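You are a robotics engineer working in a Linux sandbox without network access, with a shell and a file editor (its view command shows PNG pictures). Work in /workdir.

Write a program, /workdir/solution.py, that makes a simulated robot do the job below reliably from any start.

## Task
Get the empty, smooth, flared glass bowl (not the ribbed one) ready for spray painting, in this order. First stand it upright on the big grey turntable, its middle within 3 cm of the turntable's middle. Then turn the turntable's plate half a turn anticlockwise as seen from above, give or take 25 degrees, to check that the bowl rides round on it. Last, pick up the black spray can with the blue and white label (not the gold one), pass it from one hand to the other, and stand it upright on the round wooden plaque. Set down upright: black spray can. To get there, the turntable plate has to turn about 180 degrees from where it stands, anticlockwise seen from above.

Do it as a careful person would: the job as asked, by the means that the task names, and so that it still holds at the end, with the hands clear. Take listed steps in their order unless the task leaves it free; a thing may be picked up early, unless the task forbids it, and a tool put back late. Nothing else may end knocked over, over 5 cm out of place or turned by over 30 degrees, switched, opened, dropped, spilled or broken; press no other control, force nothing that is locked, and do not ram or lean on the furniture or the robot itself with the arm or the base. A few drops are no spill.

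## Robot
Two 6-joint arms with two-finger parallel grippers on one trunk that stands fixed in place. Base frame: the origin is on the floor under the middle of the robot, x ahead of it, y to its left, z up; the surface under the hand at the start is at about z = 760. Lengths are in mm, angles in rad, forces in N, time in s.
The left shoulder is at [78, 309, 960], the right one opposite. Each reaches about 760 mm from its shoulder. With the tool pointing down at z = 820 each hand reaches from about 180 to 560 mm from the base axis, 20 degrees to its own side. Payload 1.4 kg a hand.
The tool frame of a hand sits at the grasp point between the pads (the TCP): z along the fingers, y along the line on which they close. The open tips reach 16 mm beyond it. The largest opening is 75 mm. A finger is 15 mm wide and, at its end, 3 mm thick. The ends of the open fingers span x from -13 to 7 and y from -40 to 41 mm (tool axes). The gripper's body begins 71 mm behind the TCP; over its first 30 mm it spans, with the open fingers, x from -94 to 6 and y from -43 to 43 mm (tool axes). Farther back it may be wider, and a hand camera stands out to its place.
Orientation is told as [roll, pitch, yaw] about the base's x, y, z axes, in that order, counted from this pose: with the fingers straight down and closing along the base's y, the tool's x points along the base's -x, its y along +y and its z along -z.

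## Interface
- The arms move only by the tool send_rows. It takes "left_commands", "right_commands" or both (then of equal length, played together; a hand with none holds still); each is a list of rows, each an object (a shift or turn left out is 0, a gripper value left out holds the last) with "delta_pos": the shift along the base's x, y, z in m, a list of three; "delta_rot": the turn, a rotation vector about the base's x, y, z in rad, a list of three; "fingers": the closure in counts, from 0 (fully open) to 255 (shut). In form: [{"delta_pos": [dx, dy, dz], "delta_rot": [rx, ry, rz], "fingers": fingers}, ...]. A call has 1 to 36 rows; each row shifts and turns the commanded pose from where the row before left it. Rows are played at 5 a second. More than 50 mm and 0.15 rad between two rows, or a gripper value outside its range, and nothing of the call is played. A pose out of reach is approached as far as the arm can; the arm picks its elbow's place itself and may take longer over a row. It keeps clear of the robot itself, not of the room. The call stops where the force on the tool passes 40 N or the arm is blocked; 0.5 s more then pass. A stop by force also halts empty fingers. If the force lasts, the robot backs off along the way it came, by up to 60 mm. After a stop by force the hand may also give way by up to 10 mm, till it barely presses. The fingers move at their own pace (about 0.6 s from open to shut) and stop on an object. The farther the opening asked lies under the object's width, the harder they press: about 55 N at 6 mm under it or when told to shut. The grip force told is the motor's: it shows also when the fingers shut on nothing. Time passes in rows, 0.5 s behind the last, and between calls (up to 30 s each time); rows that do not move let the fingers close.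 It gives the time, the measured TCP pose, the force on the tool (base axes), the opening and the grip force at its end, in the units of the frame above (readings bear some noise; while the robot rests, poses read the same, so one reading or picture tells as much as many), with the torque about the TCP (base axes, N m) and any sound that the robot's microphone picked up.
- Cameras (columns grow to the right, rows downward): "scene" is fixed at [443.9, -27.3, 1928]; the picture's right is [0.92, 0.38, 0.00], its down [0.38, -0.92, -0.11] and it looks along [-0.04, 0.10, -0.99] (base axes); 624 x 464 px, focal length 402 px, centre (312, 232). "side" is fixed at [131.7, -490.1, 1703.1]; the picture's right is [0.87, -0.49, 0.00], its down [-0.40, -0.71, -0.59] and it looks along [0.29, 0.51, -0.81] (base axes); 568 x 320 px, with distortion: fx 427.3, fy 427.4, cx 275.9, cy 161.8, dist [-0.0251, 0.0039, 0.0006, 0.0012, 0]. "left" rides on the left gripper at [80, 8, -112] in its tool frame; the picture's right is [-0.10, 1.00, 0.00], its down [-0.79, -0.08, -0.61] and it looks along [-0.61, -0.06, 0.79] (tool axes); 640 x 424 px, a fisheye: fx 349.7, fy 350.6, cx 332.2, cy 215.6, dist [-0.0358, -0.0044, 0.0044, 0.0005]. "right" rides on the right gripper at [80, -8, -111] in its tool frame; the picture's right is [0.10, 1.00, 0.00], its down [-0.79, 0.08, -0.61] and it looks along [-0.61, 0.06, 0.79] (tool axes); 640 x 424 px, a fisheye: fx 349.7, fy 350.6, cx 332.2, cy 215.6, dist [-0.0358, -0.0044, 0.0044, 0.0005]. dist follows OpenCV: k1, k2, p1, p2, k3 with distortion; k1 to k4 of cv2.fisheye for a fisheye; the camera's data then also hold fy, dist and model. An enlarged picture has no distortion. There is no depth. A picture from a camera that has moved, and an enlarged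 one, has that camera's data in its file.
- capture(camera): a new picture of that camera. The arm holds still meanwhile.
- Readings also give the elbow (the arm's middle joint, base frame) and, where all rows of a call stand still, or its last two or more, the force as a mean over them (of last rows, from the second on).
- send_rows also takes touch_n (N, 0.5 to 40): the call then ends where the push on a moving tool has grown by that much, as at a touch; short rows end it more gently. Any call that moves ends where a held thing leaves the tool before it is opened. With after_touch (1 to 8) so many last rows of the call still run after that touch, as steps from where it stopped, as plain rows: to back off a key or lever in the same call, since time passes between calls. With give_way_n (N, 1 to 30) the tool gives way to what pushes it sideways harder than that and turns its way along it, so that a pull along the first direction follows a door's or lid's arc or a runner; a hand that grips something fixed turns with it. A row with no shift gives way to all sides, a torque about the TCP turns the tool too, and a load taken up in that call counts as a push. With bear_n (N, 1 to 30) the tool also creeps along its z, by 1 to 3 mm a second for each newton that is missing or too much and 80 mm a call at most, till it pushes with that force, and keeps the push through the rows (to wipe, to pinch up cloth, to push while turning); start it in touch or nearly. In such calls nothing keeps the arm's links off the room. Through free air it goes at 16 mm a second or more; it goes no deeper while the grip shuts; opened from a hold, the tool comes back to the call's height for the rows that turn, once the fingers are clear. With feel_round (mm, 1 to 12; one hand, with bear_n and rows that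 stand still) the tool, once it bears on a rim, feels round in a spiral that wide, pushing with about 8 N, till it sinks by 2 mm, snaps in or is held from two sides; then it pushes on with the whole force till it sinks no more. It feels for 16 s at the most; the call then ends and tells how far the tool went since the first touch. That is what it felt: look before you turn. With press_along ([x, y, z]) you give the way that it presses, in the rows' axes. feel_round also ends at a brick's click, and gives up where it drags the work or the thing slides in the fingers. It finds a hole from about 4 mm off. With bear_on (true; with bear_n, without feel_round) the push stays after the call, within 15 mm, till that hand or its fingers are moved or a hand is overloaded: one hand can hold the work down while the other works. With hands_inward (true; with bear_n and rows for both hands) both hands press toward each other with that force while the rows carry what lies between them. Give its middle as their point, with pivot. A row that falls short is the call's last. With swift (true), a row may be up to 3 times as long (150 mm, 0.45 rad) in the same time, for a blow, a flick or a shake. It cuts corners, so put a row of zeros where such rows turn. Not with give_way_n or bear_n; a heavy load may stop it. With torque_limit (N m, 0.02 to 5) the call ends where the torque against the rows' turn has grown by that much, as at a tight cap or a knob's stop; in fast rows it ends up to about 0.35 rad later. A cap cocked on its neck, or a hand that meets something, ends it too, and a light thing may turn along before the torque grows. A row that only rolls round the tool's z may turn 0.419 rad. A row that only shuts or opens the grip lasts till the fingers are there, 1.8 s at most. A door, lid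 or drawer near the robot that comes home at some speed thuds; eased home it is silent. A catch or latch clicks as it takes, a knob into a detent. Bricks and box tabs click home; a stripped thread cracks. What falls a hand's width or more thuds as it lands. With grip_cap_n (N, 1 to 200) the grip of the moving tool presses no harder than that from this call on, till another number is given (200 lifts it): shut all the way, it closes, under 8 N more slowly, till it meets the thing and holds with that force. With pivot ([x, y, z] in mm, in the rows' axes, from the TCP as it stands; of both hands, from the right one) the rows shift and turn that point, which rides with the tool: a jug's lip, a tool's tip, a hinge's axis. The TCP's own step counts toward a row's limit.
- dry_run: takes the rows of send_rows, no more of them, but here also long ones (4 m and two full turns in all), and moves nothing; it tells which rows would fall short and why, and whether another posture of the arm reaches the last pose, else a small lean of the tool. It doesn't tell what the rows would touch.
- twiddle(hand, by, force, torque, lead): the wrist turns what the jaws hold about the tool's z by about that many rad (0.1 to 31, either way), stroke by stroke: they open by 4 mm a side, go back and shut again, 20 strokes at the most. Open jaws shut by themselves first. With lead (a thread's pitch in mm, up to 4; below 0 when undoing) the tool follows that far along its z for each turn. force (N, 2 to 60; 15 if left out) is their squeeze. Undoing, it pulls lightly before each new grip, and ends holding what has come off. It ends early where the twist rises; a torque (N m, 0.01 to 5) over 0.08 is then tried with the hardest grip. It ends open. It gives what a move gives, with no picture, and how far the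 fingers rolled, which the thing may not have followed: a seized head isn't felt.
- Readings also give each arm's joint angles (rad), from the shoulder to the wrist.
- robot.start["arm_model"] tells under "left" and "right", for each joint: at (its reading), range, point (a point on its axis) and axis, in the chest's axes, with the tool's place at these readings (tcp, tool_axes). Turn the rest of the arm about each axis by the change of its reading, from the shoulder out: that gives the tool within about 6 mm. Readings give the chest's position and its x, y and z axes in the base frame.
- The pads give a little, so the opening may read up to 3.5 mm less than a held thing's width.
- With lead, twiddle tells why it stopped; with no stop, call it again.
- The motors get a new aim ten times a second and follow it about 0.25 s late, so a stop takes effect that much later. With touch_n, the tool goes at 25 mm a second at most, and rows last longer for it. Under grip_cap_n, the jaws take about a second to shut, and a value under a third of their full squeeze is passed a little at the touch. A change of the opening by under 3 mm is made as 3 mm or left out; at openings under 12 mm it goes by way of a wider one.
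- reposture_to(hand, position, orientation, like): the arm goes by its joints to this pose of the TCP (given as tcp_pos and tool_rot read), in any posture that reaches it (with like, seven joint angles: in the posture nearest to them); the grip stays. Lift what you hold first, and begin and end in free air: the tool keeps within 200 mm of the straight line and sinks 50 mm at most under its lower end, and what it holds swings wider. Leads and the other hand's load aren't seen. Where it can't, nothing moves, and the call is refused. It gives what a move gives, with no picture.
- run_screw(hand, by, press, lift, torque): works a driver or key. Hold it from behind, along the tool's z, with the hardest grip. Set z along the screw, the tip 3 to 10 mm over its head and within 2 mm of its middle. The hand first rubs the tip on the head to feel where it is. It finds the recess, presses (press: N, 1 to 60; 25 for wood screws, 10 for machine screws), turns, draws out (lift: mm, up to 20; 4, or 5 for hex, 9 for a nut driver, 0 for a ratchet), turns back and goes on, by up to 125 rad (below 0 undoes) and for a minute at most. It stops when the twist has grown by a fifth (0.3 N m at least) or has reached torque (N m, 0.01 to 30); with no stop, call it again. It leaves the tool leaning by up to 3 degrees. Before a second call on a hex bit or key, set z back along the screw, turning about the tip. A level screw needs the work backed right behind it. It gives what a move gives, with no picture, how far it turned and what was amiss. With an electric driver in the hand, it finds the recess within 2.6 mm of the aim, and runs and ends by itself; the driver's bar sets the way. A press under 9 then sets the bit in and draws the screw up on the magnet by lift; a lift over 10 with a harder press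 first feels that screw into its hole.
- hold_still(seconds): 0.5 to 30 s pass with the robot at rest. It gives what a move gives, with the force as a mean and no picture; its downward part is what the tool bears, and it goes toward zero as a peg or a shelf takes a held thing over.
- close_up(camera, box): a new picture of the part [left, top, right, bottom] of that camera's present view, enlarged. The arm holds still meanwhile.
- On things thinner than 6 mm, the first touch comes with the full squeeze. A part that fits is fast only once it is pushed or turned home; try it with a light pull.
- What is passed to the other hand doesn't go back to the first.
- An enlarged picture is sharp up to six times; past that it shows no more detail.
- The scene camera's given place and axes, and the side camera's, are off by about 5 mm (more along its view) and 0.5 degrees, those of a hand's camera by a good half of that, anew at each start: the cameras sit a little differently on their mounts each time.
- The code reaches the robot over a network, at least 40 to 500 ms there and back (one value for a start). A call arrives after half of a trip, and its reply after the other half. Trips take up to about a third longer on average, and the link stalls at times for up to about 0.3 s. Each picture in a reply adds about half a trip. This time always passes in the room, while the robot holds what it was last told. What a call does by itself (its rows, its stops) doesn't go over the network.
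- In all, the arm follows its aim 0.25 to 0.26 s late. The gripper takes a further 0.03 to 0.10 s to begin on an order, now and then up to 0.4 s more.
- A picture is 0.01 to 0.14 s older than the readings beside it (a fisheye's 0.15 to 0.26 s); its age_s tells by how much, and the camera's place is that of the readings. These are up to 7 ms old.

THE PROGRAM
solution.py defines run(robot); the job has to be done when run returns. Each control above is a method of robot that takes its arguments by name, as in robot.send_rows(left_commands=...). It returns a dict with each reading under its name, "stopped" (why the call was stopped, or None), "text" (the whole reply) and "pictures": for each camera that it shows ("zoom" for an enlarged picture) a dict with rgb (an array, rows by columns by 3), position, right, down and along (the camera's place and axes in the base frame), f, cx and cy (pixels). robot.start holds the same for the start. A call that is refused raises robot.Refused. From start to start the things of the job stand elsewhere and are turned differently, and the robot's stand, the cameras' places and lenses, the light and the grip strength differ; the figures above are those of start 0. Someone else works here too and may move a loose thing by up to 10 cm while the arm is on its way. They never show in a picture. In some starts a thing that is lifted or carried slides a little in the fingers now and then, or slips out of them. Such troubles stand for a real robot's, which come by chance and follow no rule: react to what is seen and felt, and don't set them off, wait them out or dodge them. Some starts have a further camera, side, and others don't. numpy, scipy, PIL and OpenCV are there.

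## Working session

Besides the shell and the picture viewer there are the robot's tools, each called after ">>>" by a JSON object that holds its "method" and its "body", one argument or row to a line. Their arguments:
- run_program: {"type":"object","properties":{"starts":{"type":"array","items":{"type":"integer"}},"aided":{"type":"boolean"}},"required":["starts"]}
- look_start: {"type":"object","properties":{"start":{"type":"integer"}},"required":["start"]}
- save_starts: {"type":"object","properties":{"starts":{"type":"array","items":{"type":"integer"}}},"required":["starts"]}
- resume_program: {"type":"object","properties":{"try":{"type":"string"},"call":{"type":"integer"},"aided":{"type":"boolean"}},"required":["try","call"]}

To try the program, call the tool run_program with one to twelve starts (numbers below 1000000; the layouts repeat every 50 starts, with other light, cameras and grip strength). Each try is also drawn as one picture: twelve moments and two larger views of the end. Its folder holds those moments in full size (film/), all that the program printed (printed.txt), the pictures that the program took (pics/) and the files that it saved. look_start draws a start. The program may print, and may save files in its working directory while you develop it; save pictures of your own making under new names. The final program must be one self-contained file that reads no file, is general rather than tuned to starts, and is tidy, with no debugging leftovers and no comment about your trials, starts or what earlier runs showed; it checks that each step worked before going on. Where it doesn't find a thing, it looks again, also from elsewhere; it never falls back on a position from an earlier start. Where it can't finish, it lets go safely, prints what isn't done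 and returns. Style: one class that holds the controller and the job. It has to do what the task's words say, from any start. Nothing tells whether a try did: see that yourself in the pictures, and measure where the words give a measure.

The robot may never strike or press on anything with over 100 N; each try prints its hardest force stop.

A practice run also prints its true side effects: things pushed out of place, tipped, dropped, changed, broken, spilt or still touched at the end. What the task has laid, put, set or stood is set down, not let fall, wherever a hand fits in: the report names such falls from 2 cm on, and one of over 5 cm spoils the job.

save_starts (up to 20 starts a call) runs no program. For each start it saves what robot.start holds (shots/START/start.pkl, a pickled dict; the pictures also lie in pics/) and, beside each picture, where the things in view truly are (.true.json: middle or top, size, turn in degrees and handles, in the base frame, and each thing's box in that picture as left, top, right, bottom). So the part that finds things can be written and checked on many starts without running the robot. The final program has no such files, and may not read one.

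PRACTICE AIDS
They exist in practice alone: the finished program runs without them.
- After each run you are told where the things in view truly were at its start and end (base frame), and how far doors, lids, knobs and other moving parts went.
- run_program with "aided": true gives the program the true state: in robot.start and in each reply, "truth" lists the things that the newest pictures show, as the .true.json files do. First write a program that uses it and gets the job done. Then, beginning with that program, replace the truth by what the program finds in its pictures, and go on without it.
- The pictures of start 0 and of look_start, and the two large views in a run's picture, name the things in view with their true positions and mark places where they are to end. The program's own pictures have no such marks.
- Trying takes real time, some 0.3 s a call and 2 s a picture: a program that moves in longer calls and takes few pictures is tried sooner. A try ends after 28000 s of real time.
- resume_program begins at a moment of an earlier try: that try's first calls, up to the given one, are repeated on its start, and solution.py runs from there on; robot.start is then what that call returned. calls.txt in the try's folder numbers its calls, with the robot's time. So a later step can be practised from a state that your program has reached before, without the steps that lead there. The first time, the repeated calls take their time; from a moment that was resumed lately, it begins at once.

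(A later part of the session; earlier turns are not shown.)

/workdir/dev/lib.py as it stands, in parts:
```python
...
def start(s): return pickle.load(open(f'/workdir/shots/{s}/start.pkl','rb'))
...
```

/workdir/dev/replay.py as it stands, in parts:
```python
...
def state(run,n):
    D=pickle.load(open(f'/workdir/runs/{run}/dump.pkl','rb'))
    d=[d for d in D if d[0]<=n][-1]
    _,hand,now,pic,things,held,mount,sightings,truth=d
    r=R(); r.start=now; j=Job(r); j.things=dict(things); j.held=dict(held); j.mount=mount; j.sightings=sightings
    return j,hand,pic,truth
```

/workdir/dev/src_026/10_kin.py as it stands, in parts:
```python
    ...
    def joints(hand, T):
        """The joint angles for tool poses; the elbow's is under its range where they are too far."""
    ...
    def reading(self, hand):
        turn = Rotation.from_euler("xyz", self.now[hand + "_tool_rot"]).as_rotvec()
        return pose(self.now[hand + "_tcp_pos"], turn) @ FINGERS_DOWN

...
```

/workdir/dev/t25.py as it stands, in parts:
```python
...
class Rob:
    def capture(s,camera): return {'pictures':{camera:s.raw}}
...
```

```bash
cd /workdir; grep -n 'LET_GO' runs/027_start118/log.txt; awk '/SET_DOWN/{c++} c==2' runs/027_start118/log.txt | head -24 | cut -c1-200; echo;  awk '/SET_DOWN/{c++} c==2' runs/023_start80/log.txt | head -40 | cut -c1-200
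```

```text
61:#67 t127 LET_GO right
188:#197 t379 LET_GO right
236:#245 t444 LET_GO right
#192 t370 SET_DOWN right 
#194 t372 LOAD right can sup 0.68 change [ 0.8 -0.7 -0.5] [-0.3 -0.3  0.9] | vs true [  0.9 -15.8   3.7] tilt 2.1/2 z802.0 dyaw 5
#195 t375   r 8r  at [ 428. -130.  914.] miss [ 1.7 -1.1  5.9] [-1.2 -1.6 -0.3] B5.5/8.0 F [-1.  1. -2.] w 65.0  
#196 t377   r 2r  at [ 427. -128.  909.] miss [1.4 0.2 0.8] [-0.1 -0.3  0.1] B5.5/8.0 F [-3.  1. -1.] w 65.0  
#197 t379   r 10r  at [ 427. -128.  901.] miss [-0.5 -0.2  5. ] [ 0.2 -0.2  0.1] B5.5/7.5 F [-2.  1. -1.] w 65.0  
#197 t379 LET_GO right
#197 t379 RELAX right
#198 t381   r 5r  at [ 426. -129.  901.] moved [-0.3 -0.2 -0.4] [-1.7  0.7  0.3] B0.0/2.3 F [ 4. -2. -6.] w 65.0  
#198 t381 RELAX right
#199 t383   r 5r  at [ 427. -129.  901.] moved [ 0.7 -0.2 -0.1] [-1.6  0.2  0.2] B0.0/2.0 F [ 4. -1. -5.] w 65.0  
#200 t385   r 5r f0 at [ 426. -129.  901.] moved [-1.  -0.5  0.2] [ 0.   0.9 -0. ] B0.0/1.8 F [-0.  1. -4.] w 74.9  
#201 t387   r 5r  at [ 426. -129.  901.] miss [0.2 0.  0.2] [-0. -0.  0.] B0.0/1.8 F [-0. -0. -3.] w 74.9  
#202 t390   r 12r  at [ 430. -185.  930.] miss [2.7 0.6 8. ] [-0.7 -0.7 -0. ] B0.0/0.4 F [-4.  3.  1.] w 75.1  
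#203 t395   r 24r  at [ 146. -521. 1113.] miss [ 3.9 -0.4  7.6] [-1.  -0.5  0.6] B0.0/-0.3 F [ 2.  1. -4.] w 74.9  
#203 t395 SURVEY
#205 t395 INSPECT plate sup 0.68 at [ 627.5 -256.3  786. ] | vs true [ -0.5 -14.3   0. ] tilt 0.0/None z0
#206 t395 INSPECT can sup 0.83 at [ 415.3 -174.4  772. ] | vs true [ -0.7 -13.4   0.5] tilt 0.0/0 z772.0 dyaw 1
#207 t395 INSPECT plaque sup 0.88 at [ 422.2 -148.8  760. ] | vs true [ -0.8 -13.8   0. ] tilt 0.0/0 z760.0
#208 t395 INSPECT bowl sup 0.68 at [ 627.1 -253.7  786. ] | vs true [  2.1 -15.7   0. ] tilt 0.0/0 z786.0
#209 t395 TURN 177.9 true 178.6 left 1
#209 t395 MOVE_CAN
#209 t395 TAKE right can [  2.6   0.  217.5]z[-5.   0.  -8.7]
#210 t404   r 21r  at [ 389. -149. 1047.] miss [ 0.8 -0.5  8.5] [-0.2 -1.1  0. ] B0.0/0.2 F [-3. -3. -2.] w 74.9  
#211 t405   r 2r  at [ 392. -148. 1043.] miss [3.8 0.1 4.1] [-0.2 -0.9 -0.1] B0.0/-1.3 F [-2.  0.  0.] w 74.9  

#198 t390 SET_DOWN right 
#200 t392 LOAD right can sup 0.58 change [ 2.5 -2.2 -0.3] [-1.  -1.2  0.1] | vs true [ -5.  -12.1   2.7] tilt 1.9/1 z798.0 dyaw -1
#201 t395   r 8r  at [428. -54. 913.] miss [ 0.2 -0.6  5.9] [ 0.2 -0.8  0.1] B5.5/4.7 F [-2. -4. -3.] w 64.8  
#202 t396   r 1r  at [427. -54. 907.] miss [ 0.  -0.9 -0.1] [-0.1 -0.3 -0.2] B5.5/4.3 F [-1. -4. -3.] w 64.8  
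#203 t399   r 9r  at [428. -53. 898.] miss [0.3 0.7 3.6] [ 0.5 -0.4 -0. ] B5.5/4.3 F [-1. -0. -0.] w 64.8  
#203 t399 LET_GO right
#203 t399 RELAX right
#204 t400   r 5r  at [428. -54. 898.] moved [ 0.6 -0.1 -0.7] [-0.1 -0.1  0.6] B0.0/-0.5 F [-0.  2. -0.] w 64.8  
#204 t400 RELAX right
#205 t402   r 5r  at [428. -54. 898.] moved [-0.1  0.   0.1] [-0.1 -0.1  0.3] B0.0/-0.4 F [1. 4. 1.] w 64.8  
#206 t404   r 5r f0 at [428. -54. 897.] moved [ 0.2 -0.5 -1. ] [-0.   0.   0.2] B0.0/-0.5 F [-0.  3.  0.] w 74.8  
#207 t406   r 5r  at [428. -54. 897.] miss [ 0.  -0.2 -0.1] [0. 0. 0.] B0.0/-0.5 F [-0.  2. -0.] w 74.8  
#208 t409   r 12r  at [378. -31. 919.] miss [ 0.2 -3.4 -0.4] [ 0.4  0.5 -0.1] B0.0/0.6 F [ 1. -4.  0.] w 74.8  
#209 t416   r 30r  at [ 359. -442. 1090.] miss [ 1.3 -1.  -0.2] [-0.2  0.2  0.2] B0.0/-1.1 F [-1.  2. -1.] w 74.8  
#210 t420   r 14r  at [ 148. -538. 1112.] moved [-211.   -95.5   22.8] [ 16.4 -29.9 -66.4] B0.0/-1.3 F [-1. -1. -2.] w 74.8  
#210 t420 SURVEY
#212 t420 INSPECT plate sup 0.81 at [ 622.6 -152.6  786. ] | vs true [ -5.4 -10.6   0. ] tilt 0.0/None z0
#213 t420 INSPECT plaque sup 0.70 at [416.8 -56.8 760. ] | vs true [-5.2 -9.8  0. ] tilt 0.0/0 z760.0
#214 t420 INSPECT bowl sup 0.79 at [ 622.7 -150.4  786. ] | vs true [ -4.3 -10.4   0. ] tilt 0.0/0 z786.0
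#215 t420 INSPECT can sup 0.03 at [427.4 -42.6 772. ] | vs true [ 36.4 -17.6   0.5] tilt 0.0/0 z772.0 dyaw 167
#216 t420 INSPECT can sup 0.67 at [388.6 -32.9 772. ] | vs true [-2.4 -7.9  0.5] tilt 0.0/0 z772.0 dyaw 0
#217 t420 TURN 182.8 true 183.3 left 1
#217 t420 MOVE_CAN
#217 t420 TAKE right can [ -2.6   0.  217.5]z[ 5.   0.  -8.7]
#218 t431   r 27r  at [ 359.  -21. 1045.] miss [ 0.6 -2.5  0.5] [-0.1 -0.1 -0.2] B0.0/-0.4 F [-2. -4. -4.] w 74.8  
#220 t432 SIGHT right can sup 0.80 change [1.6 0.6 2.8] [-0.1  0.4 -0. ] err [ -0.9 -12.2  -0.6] [-2.8  0.6  1.1] | vs true [-2.4 -7.9  0.5] tilt 0.0/0 z772.0 dyaw 0
#221 t434   r 1r  at [ 359.  -19. 1042.] miss [ 1.6 -0.3 -0.2] [-0.1  0.1  0.1] B0.0/0.5 F [2. 2. 2.] w 74.8  
#222 t436   r 8r  at [ 368.  -18. 1022.] miss [-1.8  0.7  0.3] [-0.1 -0.   0.1] B0.0/0.2 F [-1.  1.  2.] w 74.8  
#224 t437 SIGHT right can sup 0.85 change [-1.   1.4  0.2] [0.1 0.1 0.1] err [ -2.3 -11.1  -0.8] [-2.7  0.7  1.2] | vs true [-2.4 -7.9  0.5] tilt 0.0/0 z772.0 dyaw 0
#225 t439   r 1r  at [ 371.  -22. 1018.] miss [ 0.3 -1.3 -3.7] [-0.3  0.1 -0. ] B0.0/-0.4 F [2. 4. 2.] w 74.8  
#227 t441   r 1r  at [ 371.  -20. 1023.] miss [0.2 0.  1.4] [ 0.5 -0.2  0.2] B0.0/-0.9 F [-2. -3. -3.] w 74.8  
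#228 t443   r 10r  at [390. -22. 994.] miss [ 0.6 -1.3  3.2] [ 0.1 -0.3 -0. ] B0.0/-0.7 F [0. 2. 2.] w 74.8  
#230 t444 SIGHT right can sup 0.80 change [ 0.6  0.4 -0.1] [-0.   0.3  0. ] err [ -2.2 -11.1  -1.4] [-2.6  0.9  1.2] | vs true [-2.4 -7.9  0.5] tilt 0.0/0 z772.0 dyaw 0
#231 t446   r 1r  at [389. -23. 989.] miss [ 1.1 -1.6 -1.7] [-0.2 -0.1 -0.1] B0.0/-0.5 F [1. 3. 2.] w 74.8  
#232 t447   r 1r  at [388. -22. 989.] miss [-0.  -0.3 -2. ] [-0.   0.1  0.1] B0.0/-1.1 F [-1. -0.  1.] w 74.8  
#233 t449   r 5r f255 at [388. -22. 989.] moved [-0.1  0.4  0.1] [-0.  -0.1  0.1] B0.0/-1.2 F [-0. -1.  2.] w 37.6  
#233 t449 LIFT right
#234 t451   r 5r  at [389. -21. 990.] miss [0.5 0.5 0.9] [ 0.1 -0.1  0.1] B5.5/4.2 F [ 3.  3. -0.] w 37.6  
#235 t453   r 10r  at [ 388.  -22. 1016.] miss [-0.  -0.3 -2.3] [ 0.2 -0.   0. ] B5.5/3.2 F [-4. -5. -8.] w 37.6  
#237 t454 LOAD right can sup 0.88 change [-3.6  0.1 -2.7] [-0.1  0.7  0.2] | vs true [-3.7 -6.6  1.5] tilt 0.6/0 z795.0 dyaw 5
```

```bash
cd /workdir; cp solution.py tmp/solution_hook_027.py; cat > solution.py <<'EOF'
import cv2, numpy as np
def run(robot):
    for cam in ("right","scene"):
        o=robot.capture(camera=cam)
        cv2.imwrite(cam+".png",o["pictures"][cam]["rgb"][:,:,::-1])
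        for t in o.get("truth",[]):
            if 'black spray' in t["name"] or 'plaque' in t["name"]: print(cam,t["name"],t["centre"],t.get("tilt"),t.get("yaw"))
    print(o["right_tcp_pos"],o["right_tool_rot"])
EOF
```

```text
(no output)
```

>>> {"method": "resume_program", "body": {
  "try": "027_start120",
  "call": 206,
  "aided": true
}}

```text
start 120: the program crashed; ended at 375 s after 2 calls; force stops 0; side effects: black paint is still touched; picture: runs/028_start120/film.png
truly, at the start (base frame, mm): flared bowl middle [672.0, 20.0, 807.0], turned 11.0 degrees; turntable top [678.0, -192.0, 786.0], turned -90.0 degrees; turntable plate middle [678.0, -192.0, 782.0], turned to 0.0 degrees (shut 0.0, open 360.0); black spray paint can middle [384.0, 286.0, 873.0], turned -44.0 degrees; round wooden plaque middle [419.0, -210.0, 766.0], turned 33.0 degrees; black can trigger middle [362.0, 307.0, 960.0], turned to -0.0 degrees (shut 0.0, open 17.0)
truly, at the end (base frame, mm): flared bowl middle [683.0, -192.0, 833.0], turned -167.0 degrees; turntable top [678.0, -192.0, 786.0], turned 91.0 degrees; turntable plate middle [678.0, -192.0, 782.0], turned to 181.5 degrees (shut 0.0, open 360.0); black spray paint can middle [415.0, -227.0, 885.0], turned -102.0 degrees; round wooden plaque middle [419.0, -210.0, 766.0], turned 33.0 degrees; black can trigger middle [422.0, -196.0, 972.0], turned to -0.0 degrees (shut 0.0, open 17.0); sanding block middle [595.0, -535.0, 775.0], turned -15.0 degrees; outlet switch middle [722.0, -461.0, 798.0], turned to 14.0 degrees (shut -14.0, open 14.0)
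truly, parts that move: turntable plate turns from 0 (shut) to 360 (open) degrees: 0 at the start, -1.5 to 182.1 on the way, 181.5 at the end; black can trigger turns from 0 (shut) to 17 (open) degrees: -0 at the start, -0 to -0 on the way, -0 at the end; wire stand turns from 0 (shut) to 60 (open) degrees: -0 at the start, -0 to -0 on the way, -0 at the end; outlet switch turns from -14 (shut) to 14 (open) degrees: 14 at the start, 14 to 14 on the way, 14 at the end; glue gun trigger turns from 0 (shut) to 18 (open) degrees: -0 at the start, -0 to -0 on the way, -0 at the end; loaded glue stick slides from 0 (shut) to 100 (open) mm: 30 at the start, 30 to 30 on the way, 30 at the end
right black spray paint can [415.0, -227.0, 885.0] 0 -102.0
right round wooden plaque [419.0, -210.0, 766.0] 0 33.0
scene black spray paint can [415.0, -227.0, 885.0] 0 -102.0
scene round wooden plaque [419.0, -210.0, 766.0] 0 33.0
Traceback (most recent call last):
  File "solution.py", line 8, in run
    print(o["right_tcp_pos"],o["right_tool_rot"])
          ~^^^^^^^^^^^^^^^^^
KeyError: 'right_tcp_pos'
```

>>> {"method": "resume_program", "body": {
  "try": "027_start120",
  "call": 207,
  "aided": true
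}}

```text
start 120: the program crashed; ended at 378 s after 2 calls; force stops 0; side effects: black paint is still touched; picture: runs/029_start120/film.png
truly, at the start (base frame, mm): flared bowl middle [672.0, 20.0, 807.0], turned 11.0 degrees; turntable top [678.0, -192.0, 786.0], turned -90.0 degrees; turntable plate middle [678.0, -192.0, 782.0], turned to 0.0 degrees (shut 0.0, open 360.0); black spray paint can middle [384.0, 286.0, 873.0], turned -44.0 degrees; round wooden plaque middle [419.0, -210.0, 766.0], turned 33.0 degrees; black can trigger middle [362.0, 307.0, 960.0], turned to -0.0 degrees (shut 0.0, open 17.0)
truly, at the end (base frame, mm): flared bowl middle [683.0, -192.0, 833.0], turned -167.0 degrees; turntable top [678.0, -192.0, 786.0], turned 91.0 degrees; turntable plate middle [678.0, -192.0, 782.0], turned to 181.5 degrees (shut 0.0, open 360.0); black spray paint can middle [413.0, -239.0, 886.0], turned -81.0 degrees; round wooden plaque middle [419.0, -210.0, 766.0], turned 33.0 degrees; black can trigger middle [410.0, -210.0, 973.0], turned to -0.0 degrees (shut 0.0, open 17.0); sanding block middle [595.0, -535.0, 775.0], turned -15.0 degrees; outlet switch middle [722.0, -461.0, 798.0], turned to 14.0 degrees (shut -14.0, open 14.0); art brush middle [630.0, -600.0, 764.0], turned -2.0 degrees
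truly, parts that move: turntable plate turns from 0 (shut) to 360 (open) degrees: 0 at the start, 0 to 181.5 on the way, 181.5 at the end; black can trigger turns from 0 (shut) to 17 (open) degrees: -0 at the start, -0 to -0 on the way, -0 at the end; outlet switch turns from -14 (shut) to 14 (open) degrees: 14 at the start, 14 to 14 on the way, 14 at the end
right black spray paint can [413.0, -239.0, 886.0] 1 -81.0
right round wooden plaque [419.0, -210.0, 766.0] 0 33.0
scene black spray paint can [413.0, -239.0, 886.0] 1 -81.0
scene round wooden plaque [419.0, -210.0, 766.0] 0 33.0
Traceback (most recent call last):
  File "solution.py", line 8, in run
    print(o["right_tcp_pos"],o["right_tool_rot"])
          ~^^^^^^^^^^^^^^^^^
KeyError: 'right_tcp_pos'
```

```bash
cd /workdir; cat > solution.py <<'EOF'
import cv2, numpy as np
def run(robot):
    print(robot.start.get("right_tcp_pos"),robot.start.get("right_tool_rot"),robot.start.get("right_joint angles"))
    for cam in ("right",):
        o=robot.capture(camera=cam)
        cv2.imwrite(cam+".png",o["pictures"][cam]["rgb"][:,:,::-1])
        for t in o.get("truth",[]):
            if 'black spray' in t["name"]: print(cam,t["name"],t["centre"],t.get("tilt"),t.get("yaw"),t.get("foot_top_z"))
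EOF
```

```text
(no output)
```

>>> {"method": "resume_program", "body": {
  "try": "027_start120",
  "call": 202,
  "aided": true
}}

```text
start 120: the program ran to its end; ended at 368 s after 1 calls; force stops 0; side effects: black paint is still touched; picture: runs/030_start120/film.png
truly, at the start (base frame, mm): flared bowl middle [672.0, 20.0, 807.0], turned 11.0 degrees; turntable top [678.0, -192.0, 786.0], turned -90.0 degrees; turntable plate middle [678.0, -192.0, 782.0], turned to 0.0 degrees (shut 0.0, open 360.0); black spray paint can middle [384.0, 286.0, 873.0], turned -44.0 degrees; round wooden plaque middle [419.0, -210.0, 766.0], turned 33.0 degrees; black can trigger middle [362.0, 307.0, 960.0], turned to -0.0 degrees (shut 0.0, open 17.0)
truly, at the end (base frame, mm): flared bowl middle [683.0, -192.0, 833.0], turned -167.0 degrees; turntable top [678.0, -192.0, 786.0], turned 91.0 degrees; turntable plate middle [678.0, -192.0, 782.0], turned to 181.5 degrees (shut 0.0, open 360.0); black spray paint can middle [422.0, -214.0, 887.0], turned -103.0 degrees; round wooden plaque middle [419.0, -210.0, 766.0], turned 33.0 degrees; black can trigger middle [430.0, -180.0, 972.0], turned to -0.0 degrees (shut 0.0, open 17.0); sanding block middle [595.0, -535.0, 775.0], turned -15.0 degrees; outlet switch middle [722.0, -461.0, 798.0], turned to 14.0 degrees (shut -14.0, open 14.0)
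truly, parts that move: turntable plate turns from 0 (shut) to 360 (open) degrees: 0 at the start, -1.5 to 182.1 on the way, 181.5 at the end; black can trigger turns from 0 (shut) to 17 (open) degrees: -0 at the start, -0 to -0 on the way, -0 at the end; wire stand turns from 0 (shut) to 60 (open) degrees: -0 at the start, -0 to -0 on the way, -0 at the end; outlet switch turns from -14 (shut) to 14 (open) degrees: 14 at the start, 14 to 14 on the way, 14 at the end; glue gun trigger turns from 0 (shut) to 18 (open) degrees: -0 at the start, -0 to -0 on the way, -0 at the end; loaded glue stick slides from 0 (shut) to 100 (open) mm: 30 at the start, 30 to 30 on the way, 30 at the end
[423.1, -201.5, 902.0] [0.071, 1.199, -1.74] [-0.208, 0.545, 0.0, 2.124, 0.368, 0.372, 1.653]
right black spray paint can [422.0, -214.0, 887.0] 3 -103.0 [772.0, 1003.0]
```

>>> {"method": "resume_program", "body": {
  "try": "027_start120",
  "call": 204,
  "aided": true
}}

```text
start 120: the program ran to its end; ended at 371 s after 1 calls; force stops 0; side effects: black paint is still touched; picture: runs/031_start120/film.png
truly, at the start (base frame, mm): flared bowl middle [672.0, 20.0, 807.0], turned 11.0 degrees; turntable top [678.0, -192.0, 786.0], turned -90.0 degrees; turntable plate middle [678.0, -192.0, 782.0], turned to 0.0 degrees (shut 0.0, open 360.0); black spray paint can middle [384.0, 286.0, 873.0], turned -44.0 degrees; round wooden plaque middle [419.0, -210.0, 766.0], turned 33.0 degrees; black can trigger middle [362.0, 307.0, 960.0], turned to -0.0 degrees (shut 0.0, open 17.0)
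truly, at the end (base frame, mm): flared bowl middle [683.0, -192.0, 833.0], turned -167.0 degrees; turntable top [678.0, -192.0, 786.0], turned 91.0 degrees; turntable plate middle [678.0, -192.0, 782.0], turned to 181.5 degrees (shut 0.0, open 360.0); black spray paint can middle [421.0, -216.0, 888.0], turned -102.0 degrees; round wooden plaque middle [419.0, -210.0, 766.0], turned 33.0 degrees; black can trigger middle [432.0, -177.0, 971.0], turned to -0.0 degrees (shut 0.0, open 17.0); sanding block middle [595.0, -535.0, 775.0], turned -15.0 degrees; outlet switch middle [722.0, -461.0, 798.0], turned to 14.0 degrees (shut -14.0, open 14.0)
truly, parts that move: turntable plate turns from 0 (shut) to 360 (open) degrees: 0 at the start, 0 to 181.5 on the way, 181.5 at the end; black can trigger turns from 0 (shut) to 17 (open) degrees: -0 at the start, -0 to -0 on the way, -0 at the end; outlet switch turns from -14 (shut) to 14 (open) degrees: 14 at the start, 14 to 14 on the way, 14 at the end
[423.0, -203.6, 902.1] [-0.005, 1.136, -1.793] [-0.209, 0.541, 0.0, 2.066, 0.518, 0.435, 1.592]
right black spray paint can [421.0, -216.0, 888.0] 7 -102.0 [771.0, 1006.0]
```

>>> {"method": "resume_program", "body": {
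  "try": "023_start80",
  "call": 207,
  "aided": true
}}

```text
start 80: the program ran to its end; ended at 406 s after 1 calls; force stops 0; side effects: none; picture: runs/032_start80/film.png
truly, at the start (base frame, mm): flared bowl middle [586.0, 167.0, 807.0], turned 109.0 degrees; turntable top [628.0, -142.0, 786.0], turned -90.0 degrees; turntable plate middle [628.0, -142.0, 782.0], turned to 0.0 degrees (shut 0.0, open 360.0); black spray paint can middle [403.0, 289.0, 873.0], turned -11.0 degrees; round wooden plaque middle [421.0, -46.0, 766.0], turned 87.0 degrees; black can trigger middle [373.0, 295.0, 960.0], turned to -0.0 degrees (shut 0.0, open 17.0); ribbed bowl middle [638.0, 402.0, 804.0], turned -90.0 degrees
truly, at the end (base frame, mm): flared bowl middle [627.0, -140.0, 833.0], turned -69.0 degrees; turntable top [628.0, -142.0, 786.0], turned 93.0 degrees; turntable plate middle [628.0, -142.0, 782.0], turned to 183.3 degrees (shut 0.0, open 360.0); black spray paint can middle [419.0, -40.0, 885.0], turned -62.0 degrees; round wooden plaque middle [422.0, -47.0, 766.0], turned 87.0 degrees; black can trigger middle [405.0, -13.0, 972.0], turned to -0.0 degrees (shut 0.0, open 17.0); wire stand middle [844.0, 21.0, 775.0], turned to -0.0 degrees (shut 0.0, open 60.0); sheet of paper middle [839.0, 60.0, 762.0], its own corners [[802.0, 181.0, 775.0], [711.0, 78.0, 760.0], [873.0, -65.0, 760.0], [963.0, 38.0, 777.0]], 100% lying open; outlet switch middle [672.0, -411.0, 798.0], turned to 14.0 degrees (shut -14.0, open 14.0); glue gun trigger middle [865.0, 1.0, 798.0], turned to -0.0 degrees (shut 0.0, open 18.0); glue gun middle [863.0, 3.0, 790.0], turned -45.0 degrees
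truly, parts that move: turntable plate turns from 0 (shut) to 360 (open) degrees: 0 at the start, -1.6 to 183.3 on the way, 183.3 at the end; black can trigger turns from 0 (shut) to 17 (open) degrees: -0 at the start, -0 to -0 on the way, -0 at the end; outlet switch turns from -14 (shut) to 14 (open) degrees: 14 at the start, 14 to 14 on the way, 14 at the end; wire stand turns from 0 (shut) to 60 (open) degrees: -0 at the start, -0 to -0 on the way, -0 at the end; glue gun trigger turns from 0 (shut) to 18 (open) degrees: -0 at the start, -0 to -0 on the way, -0 at the end; loaded glue stick slides from 0 (shut) to 100 (open) mm: 30 at the start, 30 to 30 on the way, 30 at the end
[428.3, -53.8, 896.5] [-0.23, 1.176, 2.421] [0.983, 0.696, 0.0, 1.871, 0.293, 2.742, -1.778]
right black spray paint can [419.0, -40.0, 885.0] 0 -62.0 [772.0, 999.0]
```

>>> {"method": "resume_program", "body": {
  "try": "023_start80",
  "call": 208,
  "aided": true
}}

```text
start 80: the program ran to its end; ended at 409 s after 1 calls; force stops 0; side effects: black paint is still touched; picture: runs/033_start80/film.png
truly, at the start (base frame, mm): flared bowl middle [586.0, 167.0, 807.0], turned 109.0 degrees; turntable top [628.0, -142.0, 786.0], turned -90.0 degrees; turntable plate middle [628.0, -142.0, 782.0], turned to 0.0 degrees (shut 0.0, open 360.0); black spray paint can middle [403.0, 289.0, 873.0], turned -11.0 degrees; round wooden plaque middle [421.0, -46.0, 766.0], turned 87.0 degrees; black can trigger middle [373.0, 295.0, 960.0], turned to -0.0 degrees (shut 0.0, open 17.0); ribbed bowl middle [638.0, 402.0, 804.0], turned -90.0 degrees
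truly, at the end (base frame, mm): flared bowl middle [627.0, -140.0, 833.0], turned -69.0 degrees; turntable top [628.0, -142.0, 786.0], turned 93.0 degrees; turntable plate middle [628.0, -142.0, 782.0], turned to 183.3 degrees (shut 0.0, open 360.0); black spray paint can middle [403.0, -33.0, 887.0], turned -34.0 degrees; round wooden plaque middle [422.0, -47.0, 766.0], turned 87.0 degrees; black can trigger middle [374.0, -19.0, 973.0], turned to -0.0 degrees (shut 0.0, open 17.0)
truly, parts that move: turntable plate turns from 0 (shut) to 360 (open) degrees: 0 at the start, 0 to 183.3 on the way, 183.3 at the end; black can trigger turns from 0 (shut) to 17 (open) degrees: -0 at the start, -0 to -0 on the way, -0 at the end; wire stand turns from 0 (shut) to 60 (open) degrees: -0 at the start, -0 to -0 on the way, -0 at the end; outlet switch turns from -14 (shut) to 14 (open) degrees: 14 at the start, 14 to 14 on the way, 14 at the end; glue gun trigger turns from 0 (shut) to 18 (open) degrees: -0 at the start, -0 to -0 on the way, -0 at the end
[378.4, -31.3, 919.2] [-0.215, 1.159, 2.422] [1.121, 0.698, 0.0, 1.723, 0.805, 2.737, -1.388]
right black spray paint can [403.0, -33.0, 887.0] 2 -34.0 [771.0, 1002.0]
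```

```bash
cd /workdir; cat > dev/t30.py <<'EOF'
exec(open('/workdir/dev/replay.py').read())
np.set_printoptions(precision=2,suppress=True,linewidth=200)
for run,ns in (('027_start120',(181,186,195,199,228,234,243,286,500)),('027_start118',(187,194,242)),('023_start80',(200,))):
    for n in ns:
        j,hand,pic,truth=state(run,n)
        print(run,n,j.joints(hand,j.reading(hand)),np.array(j.now[hand+'_joint angles']))
j,hand,pic,truth=state('027_start120',199)
for p,r in (([423.1,-201.5,902.0],[0.071,1.199,-1.74]),([423.0,-203.6,902.1],[-0.005,1.136,-1.793])):
    j.now={'right_tcp_pos':p,'right_tool_rot':r}; print(np.degrees(j.joints('right',j.reading('right'))))
EOF
python3 dev/t30.py; cat dev/src/45_survey.py | sed -n '/def sight(/,$p'; grep -n 'def ' dev/src/3*.py dev/src/4*.py
```

```text
027_start120 181 [0.55 0.97 1.24 0.83 1.22 1.64] [0.55 0.97 0.   1.23 0.83 0.36 1.64]
027_start120 186 [0.39 0.75 1.64 0.59 1.21 1.71] [0.39 0.74 0.   1.64 0.59 0.36 1.71]
027_start120 195 [-0.21  0.46  2.1   0.49  1.2   1.64] [-0.21  0.46  0.    2.1   0.48  0.37  1.64]
027_start120 199 [-0.21  0.46  2.1   0.48  1.2   1.65] [-0.21  0.46  0.    2.1   0.48  0.37  1.64]
027_start120 228 [ 0.52  0.18  1.84  1.08 -0.68 -1.67] [ 0.53  0.18  0.    1.84  1.08  2.25 -1.67]
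027_start120 234 [ 0.52  0.17  1.74  1.18 -0.67 -1.68] [ 0.52  0.17  0.    1.74  1.19  2.24 -1.68]
027_start120 243 [ 0.59  0.17  1.72  1.12 -0.64 -1.83] [ 0.59  0.17  0.    1.72  1.12  2.21 -1.84]
027_start120 286 [ 0.59  0.15  1.73  1.11 -0.65 -1.85] [ 0.59  0.15  0.    1.73  1.1   2.22 -1.85]
027_start120 500 [ 0.61  0.12  1.79  1.06 -0.68 -1.82] [ 0.61  0.12  0.    1.79  1.07  2.25 -1.82]
027_start118 187 [0.19 0.68 1.81 0.59 1.26 1.7 ] [0.2  0.68 0.   1.81 0.58 0.31 1.7 ]
027_start118 194 [0.01 0.55 1.99 0.48 1.24 1.77] [0.01 0.56 0.   1.99 0.48 0.33 1.76]
027_start118 242 [ 0.48  0.29  1.35  1.13 -0.32  0.69] [0.48 0.29 0.   1.35 1.13 1.9  0.69]
023_start80 200 [ 0.98  0.64  1.83  0.44 -1.19 -1.75] [ 0.98  0.64  0.    1.83  0.44  2.77 -1.75]
[-11.85  31.38 121.52  21.45  68.64  94.48]
[-11.95  31.02 118.37  29.61  65.08  91.23]
dev/src/30_vision.py:5:    def picture(raw, camera=None):
dev/src/30_vision.py:14:    def project(pic, points):
dev/src/30_vision.py:25:    def sample(image, pixels, outside=0.0):
dev/src/30_vision.py:33:    def edges(rgb, hidden=None):
dev/src/30_vision.py:51:    def ring(radius, height, count, offset=0.0):
dev/src/30_vision.py:57:    def polyline(corners, spacing):
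dev/src/30_vision.py:65:    def outline(self, name, T, eye):
dev/src/30_vision.py:69:        def facing(ring, least=0.0):
dev/src/30_vision.py:97:    def moved(outline, T):
dev/src/30_vision.py:100:    def drawn(self, pic, outline, pivot, twists):
dev/src/30_vision.py:110:    def agreement(self, field, pixels, normal):
dev/src/30_vision.py:116:    def align(self, pic, outline, pivot, spread, seeds=1500):
dev/src/30_vision.py:151:    def support(found):
dev/src/30_vision.py:158:    def fit_mount(self, hand, raw):
dev/src/30_vision.py:167:    def hand_picture(self, hand):
dev/src/30_vision.py:187:    def sight(self, hand, focus=None, at_most=60):
dev/src/30_vision.py:215:    def sight_load(self, hand):
dev/src/30_vision.py:229:    def look_at(self, hand, places, unlike=None):
dev/src/30_vision.py:250:    def calibrate(self, hand):
dev/src/40_scene.py:4:    def scene_picture(self, raw=None, without_can=False):
dev/src/40_scene.py:24:    def close_up(self, middle, radius, without_can=False):
dev/src/40_scene.py:35:    def ring_places(self, pic, name):
dev/src/40_scene.py:48:        def mean(image, kernel):
dev/src/40_scene.py:69:    def peaks(score, width, count):
dev/src/40_scene.py:73:    def can_looks(self, pic, T):
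dev/src/40_scene.py:88:        def blackness(height, radius, first, second, span):
dev/src/40_scene.py:100:    def can_places(self, pic):
dev/src/40_scene.py:105:    def lying_can_places(self, pic):
dev/src/45_survey.py:2:    def ground(self, place, name):
dev/src/45_survey.py:11:    def altitude(self, T, name):
dev/src/45_survey.py:15:    def lettering(self, pic, T):
dev/src/45_survey.py:23:    def fit(self, pic, name, T):
dev/src/45_survey.py:25:        def step(T, shift, turn, seeds):
dev/src/45_survey.py:39:    def inspect(self, name, T):
dev/src/45_survey.py:49:    def locate(self, pic, name, lying=False):
dev/src/45_survey.py:65:    def locate_slab(self, pic):
dev/src/45_survey.py:77:    def tick_angle(self, pic):
```

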